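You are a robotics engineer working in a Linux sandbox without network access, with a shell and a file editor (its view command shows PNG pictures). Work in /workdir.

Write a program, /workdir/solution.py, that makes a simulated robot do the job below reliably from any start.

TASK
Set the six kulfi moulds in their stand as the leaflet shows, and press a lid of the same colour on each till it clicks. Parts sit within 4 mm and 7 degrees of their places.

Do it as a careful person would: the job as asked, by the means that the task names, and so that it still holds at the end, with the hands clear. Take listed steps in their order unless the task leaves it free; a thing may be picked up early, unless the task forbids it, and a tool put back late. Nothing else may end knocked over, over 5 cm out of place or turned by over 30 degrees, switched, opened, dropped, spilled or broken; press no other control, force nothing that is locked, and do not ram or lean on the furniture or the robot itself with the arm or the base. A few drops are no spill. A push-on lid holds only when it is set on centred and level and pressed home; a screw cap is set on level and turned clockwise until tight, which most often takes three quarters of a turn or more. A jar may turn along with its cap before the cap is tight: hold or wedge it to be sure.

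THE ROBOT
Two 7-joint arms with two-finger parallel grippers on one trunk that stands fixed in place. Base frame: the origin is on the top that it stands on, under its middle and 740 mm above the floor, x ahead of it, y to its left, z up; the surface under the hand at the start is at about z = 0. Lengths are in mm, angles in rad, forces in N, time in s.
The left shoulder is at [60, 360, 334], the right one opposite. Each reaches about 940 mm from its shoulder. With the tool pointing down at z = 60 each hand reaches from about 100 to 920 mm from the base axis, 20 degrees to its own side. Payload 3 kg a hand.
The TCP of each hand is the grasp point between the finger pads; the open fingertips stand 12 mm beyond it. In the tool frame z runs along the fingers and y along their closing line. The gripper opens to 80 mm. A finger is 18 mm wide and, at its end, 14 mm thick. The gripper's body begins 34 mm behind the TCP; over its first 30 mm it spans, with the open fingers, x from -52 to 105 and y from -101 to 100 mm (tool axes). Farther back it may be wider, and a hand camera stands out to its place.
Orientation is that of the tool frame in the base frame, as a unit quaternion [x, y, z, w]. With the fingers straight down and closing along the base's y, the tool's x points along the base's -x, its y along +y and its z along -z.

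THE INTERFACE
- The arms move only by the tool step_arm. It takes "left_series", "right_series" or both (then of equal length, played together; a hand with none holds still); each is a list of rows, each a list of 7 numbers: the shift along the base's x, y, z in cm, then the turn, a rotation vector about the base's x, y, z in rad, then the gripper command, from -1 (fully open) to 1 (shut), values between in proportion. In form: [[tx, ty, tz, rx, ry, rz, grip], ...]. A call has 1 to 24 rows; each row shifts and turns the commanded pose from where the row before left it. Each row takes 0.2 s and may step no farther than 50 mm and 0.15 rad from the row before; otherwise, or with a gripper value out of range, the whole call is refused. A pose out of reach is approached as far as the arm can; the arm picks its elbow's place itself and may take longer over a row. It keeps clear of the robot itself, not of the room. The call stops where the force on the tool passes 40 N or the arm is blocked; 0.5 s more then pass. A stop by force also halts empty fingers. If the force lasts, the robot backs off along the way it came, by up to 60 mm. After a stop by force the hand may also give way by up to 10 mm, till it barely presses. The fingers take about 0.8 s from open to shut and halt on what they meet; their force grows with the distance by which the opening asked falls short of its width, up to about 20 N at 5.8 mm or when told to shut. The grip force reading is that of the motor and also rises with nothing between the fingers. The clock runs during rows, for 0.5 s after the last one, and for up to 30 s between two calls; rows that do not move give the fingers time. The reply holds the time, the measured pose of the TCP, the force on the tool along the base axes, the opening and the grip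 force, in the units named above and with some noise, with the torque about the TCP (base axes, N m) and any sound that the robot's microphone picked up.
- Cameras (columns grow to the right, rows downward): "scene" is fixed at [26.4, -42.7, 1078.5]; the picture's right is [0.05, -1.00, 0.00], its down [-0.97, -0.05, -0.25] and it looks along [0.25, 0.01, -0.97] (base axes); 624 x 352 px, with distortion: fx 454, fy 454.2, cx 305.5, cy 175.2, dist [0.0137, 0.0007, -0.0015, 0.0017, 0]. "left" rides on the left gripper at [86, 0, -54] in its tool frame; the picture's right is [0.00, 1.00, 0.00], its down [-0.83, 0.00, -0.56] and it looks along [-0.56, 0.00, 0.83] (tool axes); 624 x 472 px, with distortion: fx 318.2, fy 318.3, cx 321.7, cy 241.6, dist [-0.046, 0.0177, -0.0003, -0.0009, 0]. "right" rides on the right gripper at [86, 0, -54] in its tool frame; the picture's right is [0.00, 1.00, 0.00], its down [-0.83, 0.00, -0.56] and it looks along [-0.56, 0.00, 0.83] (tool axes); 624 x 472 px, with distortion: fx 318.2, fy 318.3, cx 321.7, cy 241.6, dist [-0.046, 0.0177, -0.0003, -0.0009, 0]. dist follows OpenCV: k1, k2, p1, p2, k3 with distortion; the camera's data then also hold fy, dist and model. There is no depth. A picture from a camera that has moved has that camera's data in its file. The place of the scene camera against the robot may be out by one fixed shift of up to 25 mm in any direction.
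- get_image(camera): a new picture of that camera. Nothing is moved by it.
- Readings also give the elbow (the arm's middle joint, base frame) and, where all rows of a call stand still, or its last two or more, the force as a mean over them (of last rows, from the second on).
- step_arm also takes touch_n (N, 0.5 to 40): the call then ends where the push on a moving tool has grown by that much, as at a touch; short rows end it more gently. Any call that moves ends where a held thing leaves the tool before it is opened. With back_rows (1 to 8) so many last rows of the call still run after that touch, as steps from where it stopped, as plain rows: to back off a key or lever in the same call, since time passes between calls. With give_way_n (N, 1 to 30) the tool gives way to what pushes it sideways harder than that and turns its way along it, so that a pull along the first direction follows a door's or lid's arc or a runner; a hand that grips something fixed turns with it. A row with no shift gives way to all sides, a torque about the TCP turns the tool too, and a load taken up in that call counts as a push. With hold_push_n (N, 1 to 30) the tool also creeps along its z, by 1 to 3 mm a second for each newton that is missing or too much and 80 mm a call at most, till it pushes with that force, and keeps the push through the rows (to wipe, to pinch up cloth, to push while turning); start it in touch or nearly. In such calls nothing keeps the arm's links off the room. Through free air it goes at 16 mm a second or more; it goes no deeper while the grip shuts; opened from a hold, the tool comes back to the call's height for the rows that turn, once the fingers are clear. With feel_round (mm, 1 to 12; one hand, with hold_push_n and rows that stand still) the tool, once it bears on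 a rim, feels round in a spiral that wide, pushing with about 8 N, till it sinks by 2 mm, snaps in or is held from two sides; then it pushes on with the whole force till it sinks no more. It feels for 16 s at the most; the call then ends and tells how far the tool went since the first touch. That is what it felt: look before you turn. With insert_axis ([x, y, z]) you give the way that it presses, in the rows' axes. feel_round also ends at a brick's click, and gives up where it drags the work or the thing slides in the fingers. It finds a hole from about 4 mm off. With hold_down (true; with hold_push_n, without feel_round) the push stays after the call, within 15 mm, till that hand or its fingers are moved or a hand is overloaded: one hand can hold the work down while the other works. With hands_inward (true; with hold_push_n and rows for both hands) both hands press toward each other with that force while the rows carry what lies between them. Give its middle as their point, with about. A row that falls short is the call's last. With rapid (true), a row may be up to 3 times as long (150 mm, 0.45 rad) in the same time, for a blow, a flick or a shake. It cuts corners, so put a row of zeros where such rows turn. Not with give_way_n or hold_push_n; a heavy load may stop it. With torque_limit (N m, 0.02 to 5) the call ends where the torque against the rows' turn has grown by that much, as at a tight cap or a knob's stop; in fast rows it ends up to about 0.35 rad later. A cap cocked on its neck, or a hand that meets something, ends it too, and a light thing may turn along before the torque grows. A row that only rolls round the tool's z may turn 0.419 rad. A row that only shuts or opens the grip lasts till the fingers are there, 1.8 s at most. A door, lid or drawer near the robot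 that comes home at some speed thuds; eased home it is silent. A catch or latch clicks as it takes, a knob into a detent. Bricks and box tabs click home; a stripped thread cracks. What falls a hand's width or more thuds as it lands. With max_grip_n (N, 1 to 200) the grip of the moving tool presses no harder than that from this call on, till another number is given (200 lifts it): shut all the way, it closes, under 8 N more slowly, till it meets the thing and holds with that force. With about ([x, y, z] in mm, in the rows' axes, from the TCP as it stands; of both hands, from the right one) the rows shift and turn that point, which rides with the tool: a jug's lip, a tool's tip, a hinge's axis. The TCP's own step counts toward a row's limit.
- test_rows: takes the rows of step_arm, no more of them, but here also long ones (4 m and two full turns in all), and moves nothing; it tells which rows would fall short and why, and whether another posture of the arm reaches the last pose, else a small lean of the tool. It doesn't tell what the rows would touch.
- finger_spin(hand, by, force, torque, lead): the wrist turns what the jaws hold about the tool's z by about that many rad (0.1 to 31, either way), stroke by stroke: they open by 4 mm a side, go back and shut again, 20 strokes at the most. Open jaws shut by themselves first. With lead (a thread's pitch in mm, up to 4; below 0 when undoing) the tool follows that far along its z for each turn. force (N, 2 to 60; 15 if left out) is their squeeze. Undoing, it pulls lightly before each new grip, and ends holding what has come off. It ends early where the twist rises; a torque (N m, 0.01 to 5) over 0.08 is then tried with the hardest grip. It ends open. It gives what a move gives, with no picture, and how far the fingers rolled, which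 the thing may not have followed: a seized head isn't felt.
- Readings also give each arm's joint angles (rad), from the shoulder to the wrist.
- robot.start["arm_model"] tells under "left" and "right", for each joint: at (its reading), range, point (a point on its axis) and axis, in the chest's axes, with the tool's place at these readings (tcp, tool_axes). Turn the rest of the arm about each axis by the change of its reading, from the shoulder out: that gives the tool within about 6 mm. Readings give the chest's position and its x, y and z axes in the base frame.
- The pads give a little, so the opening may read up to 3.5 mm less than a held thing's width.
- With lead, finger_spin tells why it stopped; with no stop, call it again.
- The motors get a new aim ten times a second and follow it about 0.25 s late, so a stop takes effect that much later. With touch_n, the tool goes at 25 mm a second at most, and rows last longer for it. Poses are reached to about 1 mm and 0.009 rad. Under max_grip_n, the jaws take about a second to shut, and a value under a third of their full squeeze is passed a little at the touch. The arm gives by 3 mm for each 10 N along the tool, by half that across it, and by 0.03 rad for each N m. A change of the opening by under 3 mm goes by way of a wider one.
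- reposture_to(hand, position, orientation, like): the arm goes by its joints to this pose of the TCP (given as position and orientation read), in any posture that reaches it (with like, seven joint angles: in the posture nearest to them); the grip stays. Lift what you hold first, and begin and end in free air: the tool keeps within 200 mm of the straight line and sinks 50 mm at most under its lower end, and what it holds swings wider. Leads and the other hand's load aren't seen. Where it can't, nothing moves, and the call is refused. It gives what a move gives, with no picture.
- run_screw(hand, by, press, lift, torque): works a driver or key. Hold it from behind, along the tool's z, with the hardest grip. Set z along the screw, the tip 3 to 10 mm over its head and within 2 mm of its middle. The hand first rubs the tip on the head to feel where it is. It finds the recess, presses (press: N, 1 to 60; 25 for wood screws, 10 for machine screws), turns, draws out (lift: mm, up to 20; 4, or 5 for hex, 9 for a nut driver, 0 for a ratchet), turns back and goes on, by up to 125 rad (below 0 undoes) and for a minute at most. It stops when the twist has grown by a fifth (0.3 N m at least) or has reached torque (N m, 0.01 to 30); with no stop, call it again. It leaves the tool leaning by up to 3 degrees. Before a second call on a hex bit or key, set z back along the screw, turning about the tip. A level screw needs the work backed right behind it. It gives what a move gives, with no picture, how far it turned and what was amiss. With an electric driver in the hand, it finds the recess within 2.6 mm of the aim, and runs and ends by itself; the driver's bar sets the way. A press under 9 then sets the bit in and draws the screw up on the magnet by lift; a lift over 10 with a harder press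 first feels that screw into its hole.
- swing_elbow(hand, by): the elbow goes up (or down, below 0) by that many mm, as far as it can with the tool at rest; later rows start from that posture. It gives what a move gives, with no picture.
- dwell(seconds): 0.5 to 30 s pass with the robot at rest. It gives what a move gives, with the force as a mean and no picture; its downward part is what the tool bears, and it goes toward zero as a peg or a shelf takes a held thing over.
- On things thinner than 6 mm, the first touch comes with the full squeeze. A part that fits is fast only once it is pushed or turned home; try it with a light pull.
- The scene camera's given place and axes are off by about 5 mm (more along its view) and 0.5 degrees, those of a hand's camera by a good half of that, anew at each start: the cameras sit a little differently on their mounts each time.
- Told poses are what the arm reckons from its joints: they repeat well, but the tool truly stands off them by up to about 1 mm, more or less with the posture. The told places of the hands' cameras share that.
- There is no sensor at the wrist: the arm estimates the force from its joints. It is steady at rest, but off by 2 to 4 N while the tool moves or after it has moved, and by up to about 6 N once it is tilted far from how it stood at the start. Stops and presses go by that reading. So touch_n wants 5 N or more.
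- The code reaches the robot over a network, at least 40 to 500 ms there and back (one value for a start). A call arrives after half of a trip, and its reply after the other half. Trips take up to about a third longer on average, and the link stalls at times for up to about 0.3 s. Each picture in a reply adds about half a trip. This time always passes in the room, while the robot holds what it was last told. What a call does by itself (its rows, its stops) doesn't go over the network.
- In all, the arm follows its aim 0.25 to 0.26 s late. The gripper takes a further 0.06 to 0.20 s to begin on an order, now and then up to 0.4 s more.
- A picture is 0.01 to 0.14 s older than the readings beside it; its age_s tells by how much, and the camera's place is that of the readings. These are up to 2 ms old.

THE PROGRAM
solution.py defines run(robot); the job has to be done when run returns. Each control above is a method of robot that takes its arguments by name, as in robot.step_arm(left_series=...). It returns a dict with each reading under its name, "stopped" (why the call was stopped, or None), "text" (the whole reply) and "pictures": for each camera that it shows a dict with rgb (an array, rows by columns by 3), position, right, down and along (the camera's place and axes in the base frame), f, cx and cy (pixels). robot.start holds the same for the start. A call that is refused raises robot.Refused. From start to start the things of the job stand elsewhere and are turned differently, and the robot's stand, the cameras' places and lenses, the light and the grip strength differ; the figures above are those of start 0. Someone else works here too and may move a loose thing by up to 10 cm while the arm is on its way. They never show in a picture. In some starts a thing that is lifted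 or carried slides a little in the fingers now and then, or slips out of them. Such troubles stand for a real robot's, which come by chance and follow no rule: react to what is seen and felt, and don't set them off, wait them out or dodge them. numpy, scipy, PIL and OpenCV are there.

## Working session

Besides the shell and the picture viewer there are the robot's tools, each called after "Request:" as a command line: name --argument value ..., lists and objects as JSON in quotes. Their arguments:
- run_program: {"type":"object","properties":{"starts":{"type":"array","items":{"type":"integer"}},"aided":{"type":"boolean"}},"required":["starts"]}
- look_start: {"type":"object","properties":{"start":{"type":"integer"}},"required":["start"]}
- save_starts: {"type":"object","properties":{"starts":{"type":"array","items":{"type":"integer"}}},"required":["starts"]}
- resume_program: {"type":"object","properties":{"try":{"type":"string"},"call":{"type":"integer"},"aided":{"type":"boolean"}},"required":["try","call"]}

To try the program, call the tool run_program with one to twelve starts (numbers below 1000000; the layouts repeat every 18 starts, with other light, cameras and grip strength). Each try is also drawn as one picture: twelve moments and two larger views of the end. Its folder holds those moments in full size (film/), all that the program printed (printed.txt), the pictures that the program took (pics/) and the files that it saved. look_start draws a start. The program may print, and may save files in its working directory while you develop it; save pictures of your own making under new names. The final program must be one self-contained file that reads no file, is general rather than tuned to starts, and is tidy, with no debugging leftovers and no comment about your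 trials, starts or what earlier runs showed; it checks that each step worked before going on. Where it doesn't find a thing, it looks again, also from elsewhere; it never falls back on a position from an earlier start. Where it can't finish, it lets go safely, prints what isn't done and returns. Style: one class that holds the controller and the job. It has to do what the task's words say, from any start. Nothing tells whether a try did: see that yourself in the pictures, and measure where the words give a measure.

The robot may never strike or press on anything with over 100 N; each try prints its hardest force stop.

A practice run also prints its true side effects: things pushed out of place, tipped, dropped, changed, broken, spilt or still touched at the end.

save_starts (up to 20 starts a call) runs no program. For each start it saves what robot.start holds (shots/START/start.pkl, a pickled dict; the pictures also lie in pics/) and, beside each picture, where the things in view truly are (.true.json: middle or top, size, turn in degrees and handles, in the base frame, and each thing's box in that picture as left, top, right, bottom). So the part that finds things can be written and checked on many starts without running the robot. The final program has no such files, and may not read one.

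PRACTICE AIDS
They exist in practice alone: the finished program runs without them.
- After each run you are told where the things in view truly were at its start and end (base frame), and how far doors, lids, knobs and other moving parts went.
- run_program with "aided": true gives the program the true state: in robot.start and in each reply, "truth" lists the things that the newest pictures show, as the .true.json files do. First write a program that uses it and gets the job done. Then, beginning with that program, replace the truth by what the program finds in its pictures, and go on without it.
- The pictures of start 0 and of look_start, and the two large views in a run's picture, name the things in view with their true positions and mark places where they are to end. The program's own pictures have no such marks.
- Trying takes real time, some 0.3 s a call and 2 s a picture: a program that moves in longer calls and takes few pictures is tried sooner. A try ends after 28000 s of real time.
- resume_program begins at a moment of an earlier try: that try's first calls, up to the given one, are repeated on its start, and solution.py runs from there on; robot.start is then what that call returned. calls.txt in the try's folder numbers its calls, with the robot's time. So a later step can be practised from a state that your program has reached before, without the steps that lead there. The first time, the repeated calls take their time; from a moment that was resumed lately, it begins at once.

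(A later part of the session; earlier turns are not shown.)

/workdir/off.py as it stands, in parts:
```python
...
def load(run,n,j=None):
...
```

View /workdir/runs/037_start124/film.png

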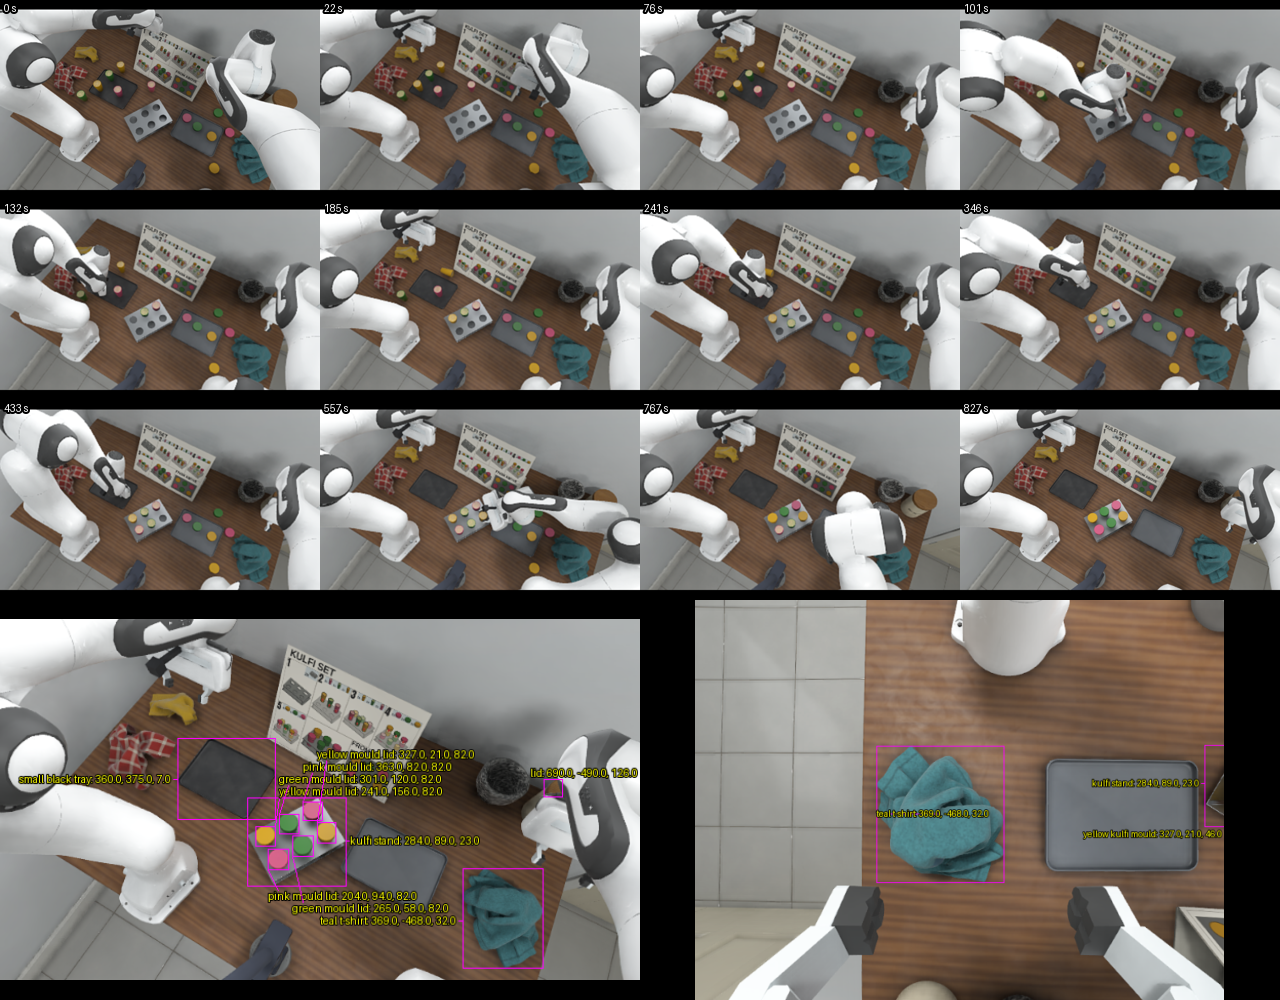

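```bash
cd /workdir && ls runs/037_start116/film; python3 - <<'E'
from PIL import Image
import glob, json
for k,grp in enumerate([(116,117,118,119),(120,121,122,123),(124,125,126,127)]):
    W=Image.new('RGB',(1920,1200))
    for i,s in enumerate(grp):
        im=Image.open(f'runs/037_start{s}/film.png').convert('RGB').crop((0,600,640,1000)).resize((960,600),Image.LANCZOS)
        W.paste(im,((i%2)*960,(i//2)*600))
    W.save(f'v/end037_{k}.png')
for s in range(116,128):
    for f in sorted(glob.glob(f'shots/{s%18}/**/*scene*.true.json',recursive=True)):
        d=json.load(open(f))
        L=d if isinstance(d,list) else d.get('things',d)
        print(s,[t for t in L if 'stand' in json.dumps(t)][:1])
E
```

```text
00_0s.png
01_24s.png
02_52s.png
03_78s.png
04_119s.png
05_154s.png
06_185s.png
07_235s.png
08_302s.png
09_374s.png
10_465s.png
11_558s.png
116 [{'name': 'kulfi stand', 'centre': [387.0, -6.0, 23.0], 'size': [224.0, 148.0, 46.0], 'yaw': -84.0, 'tilt': 0, 'foot_top_z': [0.0, 46.0], 'box': [253, 116, 351, 186]}]
117 [{'name': 'kulfi stand', 'centre': [257.0, 108.0, 23.0], 'size': [224.0, 148.0, 46.0], 'yaw': -80.0, 'tilt': 0, 'foot_top_z': [0.0, 46.0], 'box': [222, 161, 327, 239]}]
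118 [{'name': 'kulfi stand', 'centre': [254.0, -127.0, 23.0], 'size': [224.0, 148.0, 46.0], 'yaw': 161.0, 'tilt': 0, 'foot_top_z': [0.0, 46.0], 'box': [126, 200, 258, 255]}]
119 [{'name': 'kulfi stand', 'centre': [354.0, -63.0, 23.0], 'size': [224.0, 148.0, 46.0], 'yaw': 27.0, 'tilt': 0, 'foot_top_z': [0.0, 46.0], 'box': [233, 163, 349, 220]}]
120 [{'name': 'kulfi stand', 'centre': [388.0, 6.0, 23.0], 'size': [224.0, 148.0, 46.0], 'yaw': -82.0, 'tilt': 0, 'foot_top_z': [0.0, 46.0], 'box': [227, 103, 341, 202]}]
121 [{'name': 'kulfi stand', 'centre': [358.0, -7.0, 23.0], 'size': [224.0, 148.0, 46.0], 'yaw': -95.0, 'tilt': 0, 'foot_top_z': [0.0, 46.0], 'box': [253, 168, 343, 231]}]
122 [{'name': 'kulfi stand', 'centre': [351.0, -82.0, 23.0], 'size': [224.0, 148.0, 46.0], 'yaw': -2.0, 'tilt': 0, 'foot_top_z': [0.0, 46.0], 'box': [177, 180, 301, 247]}]
123 [{'name': 'kulfi stand', 'centre': [373.0, -94.0, 23.0], 'size': [224.0, 148.0, 46.0], 'yaw': -99.0, 'tilt': 0, 'foot_top_z': [0.0, 46.0], 'box': [261, 173, 347, 237]}]
124 [{'name': 'kulfi stand', 'centre': [284.0, 89.0, 23.0], 'size': [224.0, 148.0, 46.0], 'yaw': 149.0, 'tilt': 0, 'foot_top_z': [0.0, 46.0], 'box': [286, 119, 381, 212]}]
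125 [{'name': 'kulfi stand', 'centre': [381.0, -29.0, 23.0], 'size': [224.0, 148.0, 46.0], 'yaw': -89.0, 'tilt': 0, 'foot_top_z': [0.0, 46.0], 'box': [269, 88, 372, 161]}]
126 [{'name': 'kulfi stand', 'centre': [319.0, 2.0, 23.0], 'size': [224.0, 148.0, 46.0], 'yaw': 47.0, 'tilt': 0, 'foot_top_z': [0.0, 46.0], 'box': [240, 117, 351, 228]}]
127 [{'name': 'kulfi stand', 'centre': [389.0, 16.0, 23.0], 'size': [224.0, 148.0, 46.0], 'yaw': -91.0, 'tilt': 0, 'foot_top_z': [0.0, 46.0], 'box': [273, 101, 361, 162]}]
```

View /workdir/v/end037_0.png

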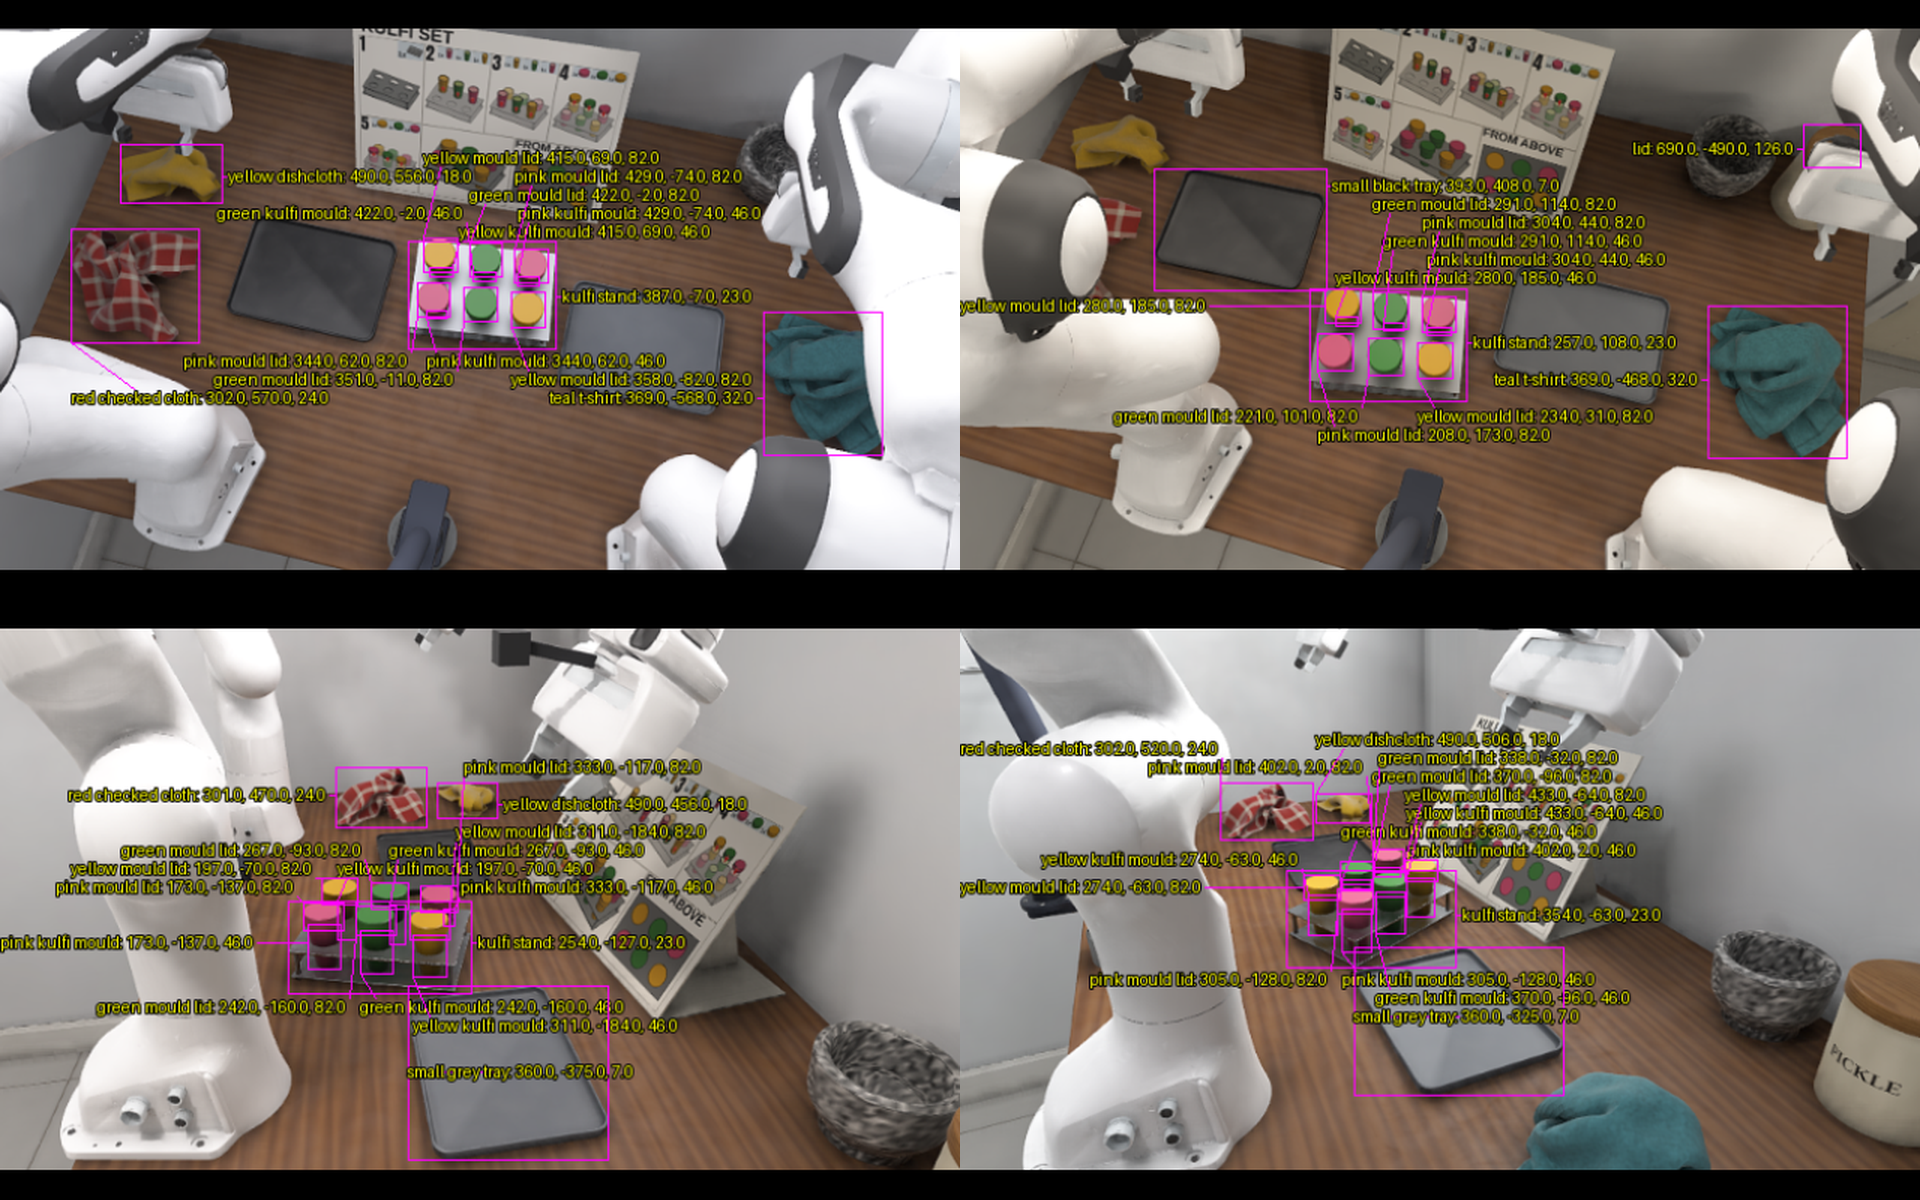

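View /workdir/v/end037_1.png

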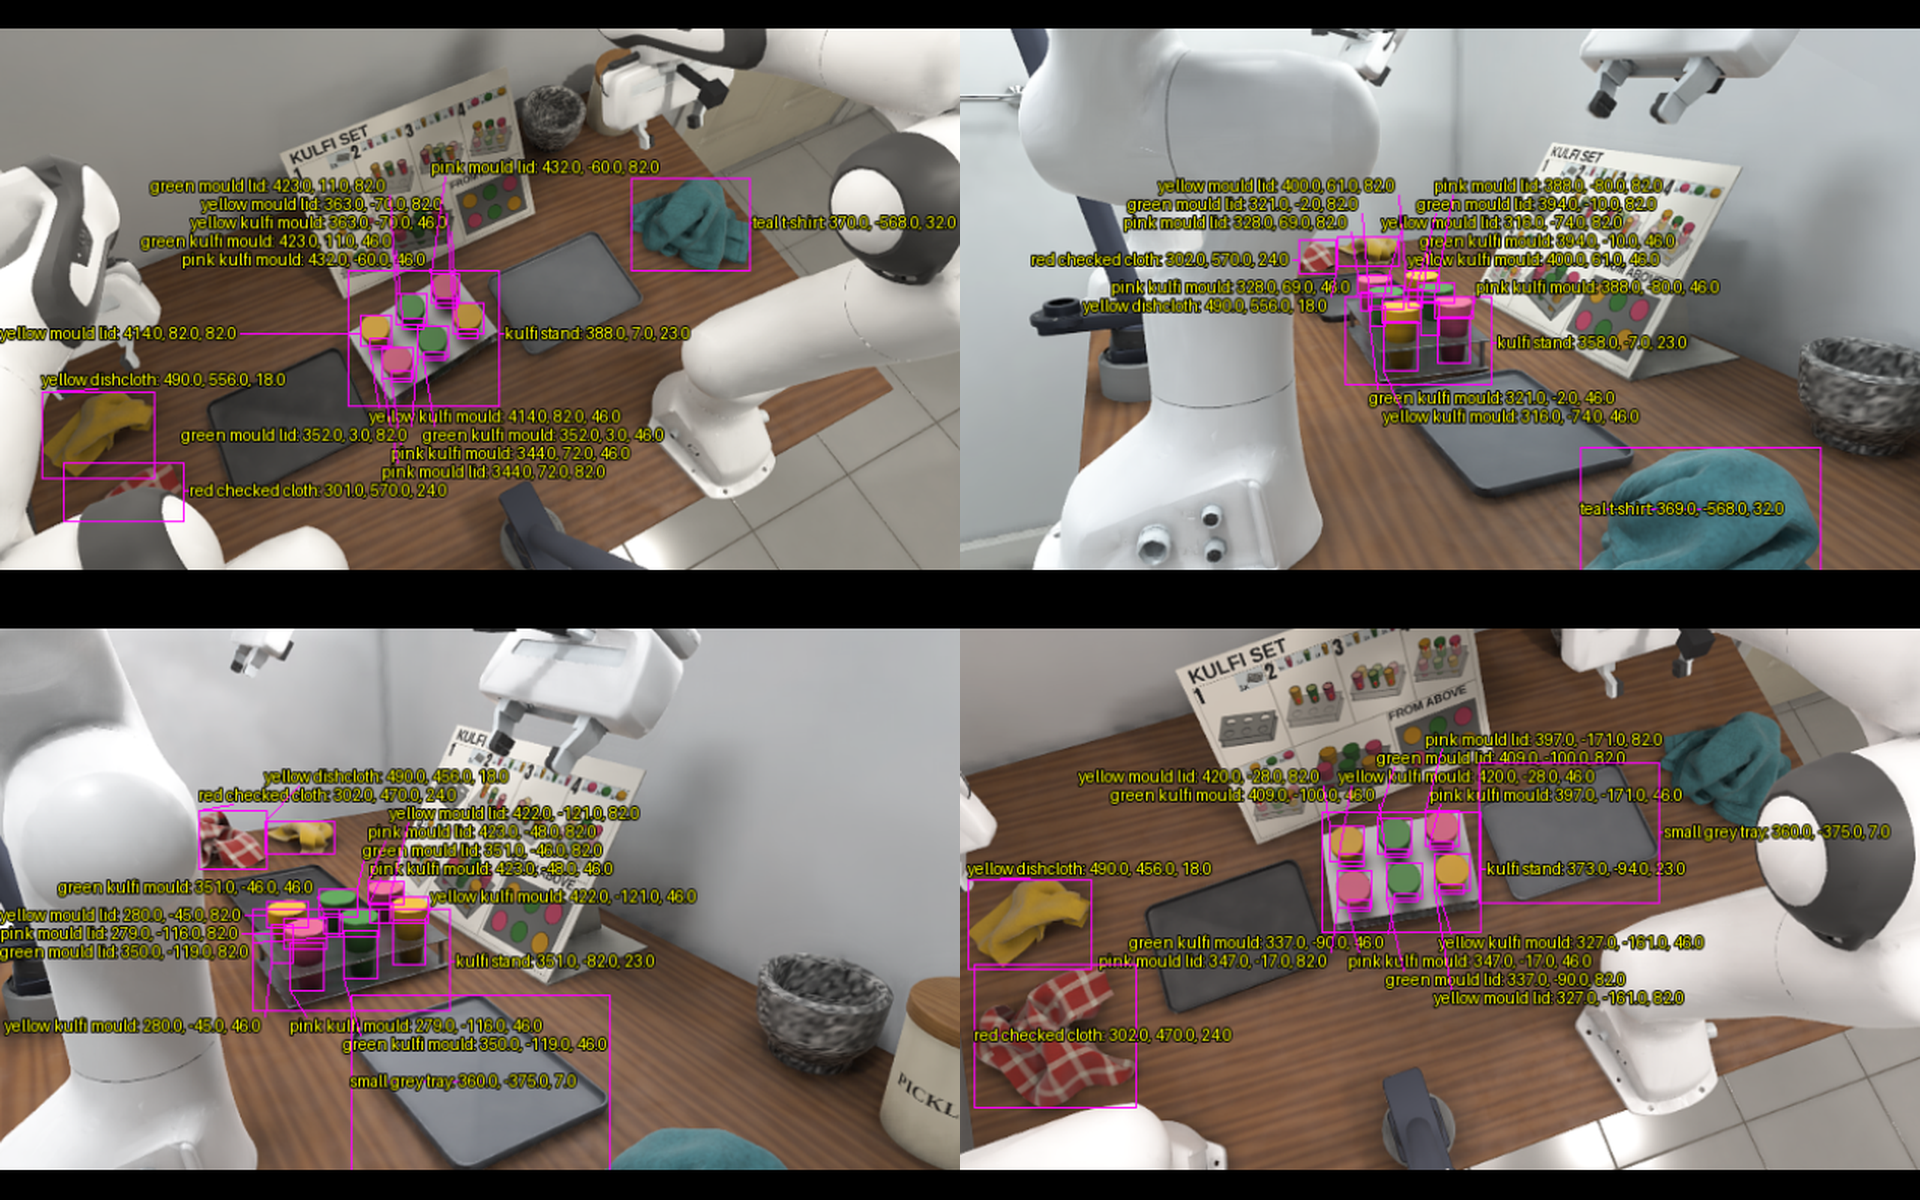

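View /workdir/v/end037_2.png

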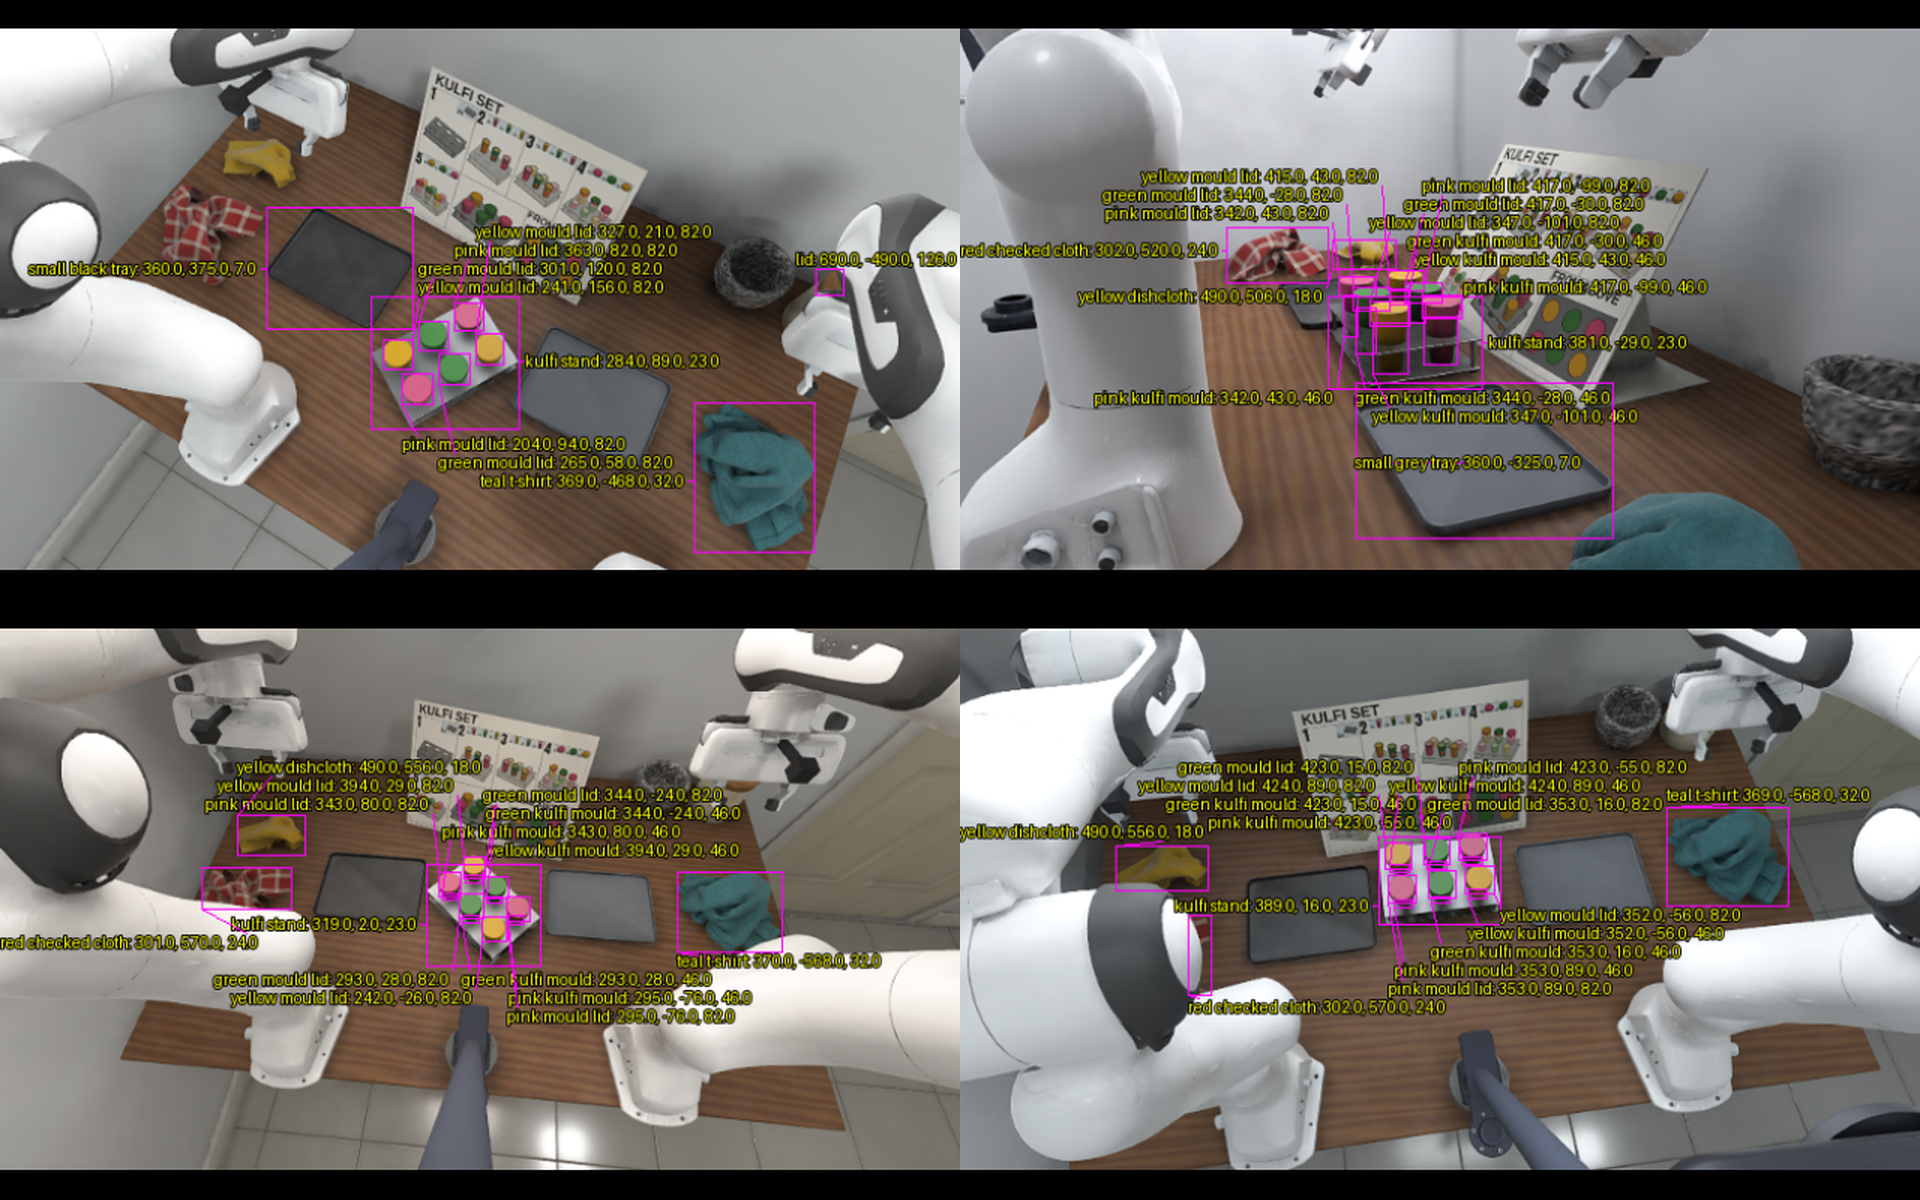

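```bash
cd /workdir && python3 - <<'E'
import numpy as np
D={116:((387,-7,-84),'y415,69 p429,-74 g422,-2 p344,62 g351,-11 y358,-82'),
117:((257,108,-80),'g291,114 p304,44 y280,185 g221,101 y234,31 p208,173'),
118:((254,-127,161),'p333,-117 y311,-184 g267,-93 y197,-70 p173,-137 g242,-160'),
119:((354,-63,27),'p402,2 g338,-32 g370,-96 y433,-64 y274,-63 p305,-128'),
120:((388,7,-82),'p432,-60 g423,11 y363,-70 y414,82 g352,3 p344,72'),
121:((358,-7,-95),'y400,61 g321,-2 p328,69 p388,-80 g394,-10 y316,-74'),
122:((351,-82,-2),'y422,-121 p423,-48 g351,-46 y280,-45 p279,-116 g350,-119'),
123:((373,-94,-99),'p397,-171 g409,-100 y420,-28 p347,-17 g337,-90 y327,-161'),
124:((284,89,149),'y327,21 p363,82 g301,120 y241,156 p204,94 g265,58'),
125:((381,-29,-89),'y415,43 g344,-28 p342,43 p417,-99 g417,-30 y347,-101'),
126:((319,2,47),'y394,29 p343,80 g344,-24 g293,28 y242,-26 p295,-76'),
127:((389,16,-91),'g423,15 p423,-55 y424,89 g353,16 y352,-56 p353,89')}
want={(72,36):'p',(0,36):'g',(-72,36):'y',(72,-36):'y',(0,-36):'g',(-72,-36):'p'}
for s,((x,y,a),t) in D.items():
    a=np.radians(a); R=np.array([[np.cos(a),-np.sin(a)],[np.sin(a),np.cos(a)]]); e=[];ok=True
    for m in t.split():
        p=(np.array(m[1:].split(','),float)-(x,y))@R; h=min(want,key=lambda h:np.linalg.norm(p-h)); e.append(np.linalg.norm(p-h)); ok&=want[h]==m[0]
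    print(s,'pattern',ok,'worst offset %.1f'%max(e))
E
cmp solution.py final_v3.py && echo unchanged
```

```text
116 pattern True worst offset 1.6
117 pattern True worst offset 1.5
118 pattern True worst offset 1.3
119 pattern True worst offset 2.2
120 pattern True worst offset 2.1
121 pattern True worst offset 2.2
122 pattern True worst offset 1.5
123 pattern True worst offset 1.7
124 pattern True worst offset 1.5
125 pattern True worst offset 1.9
126 pattern True worst offset 2.0
127 pattern True worst offset 2.8
unchanged
```

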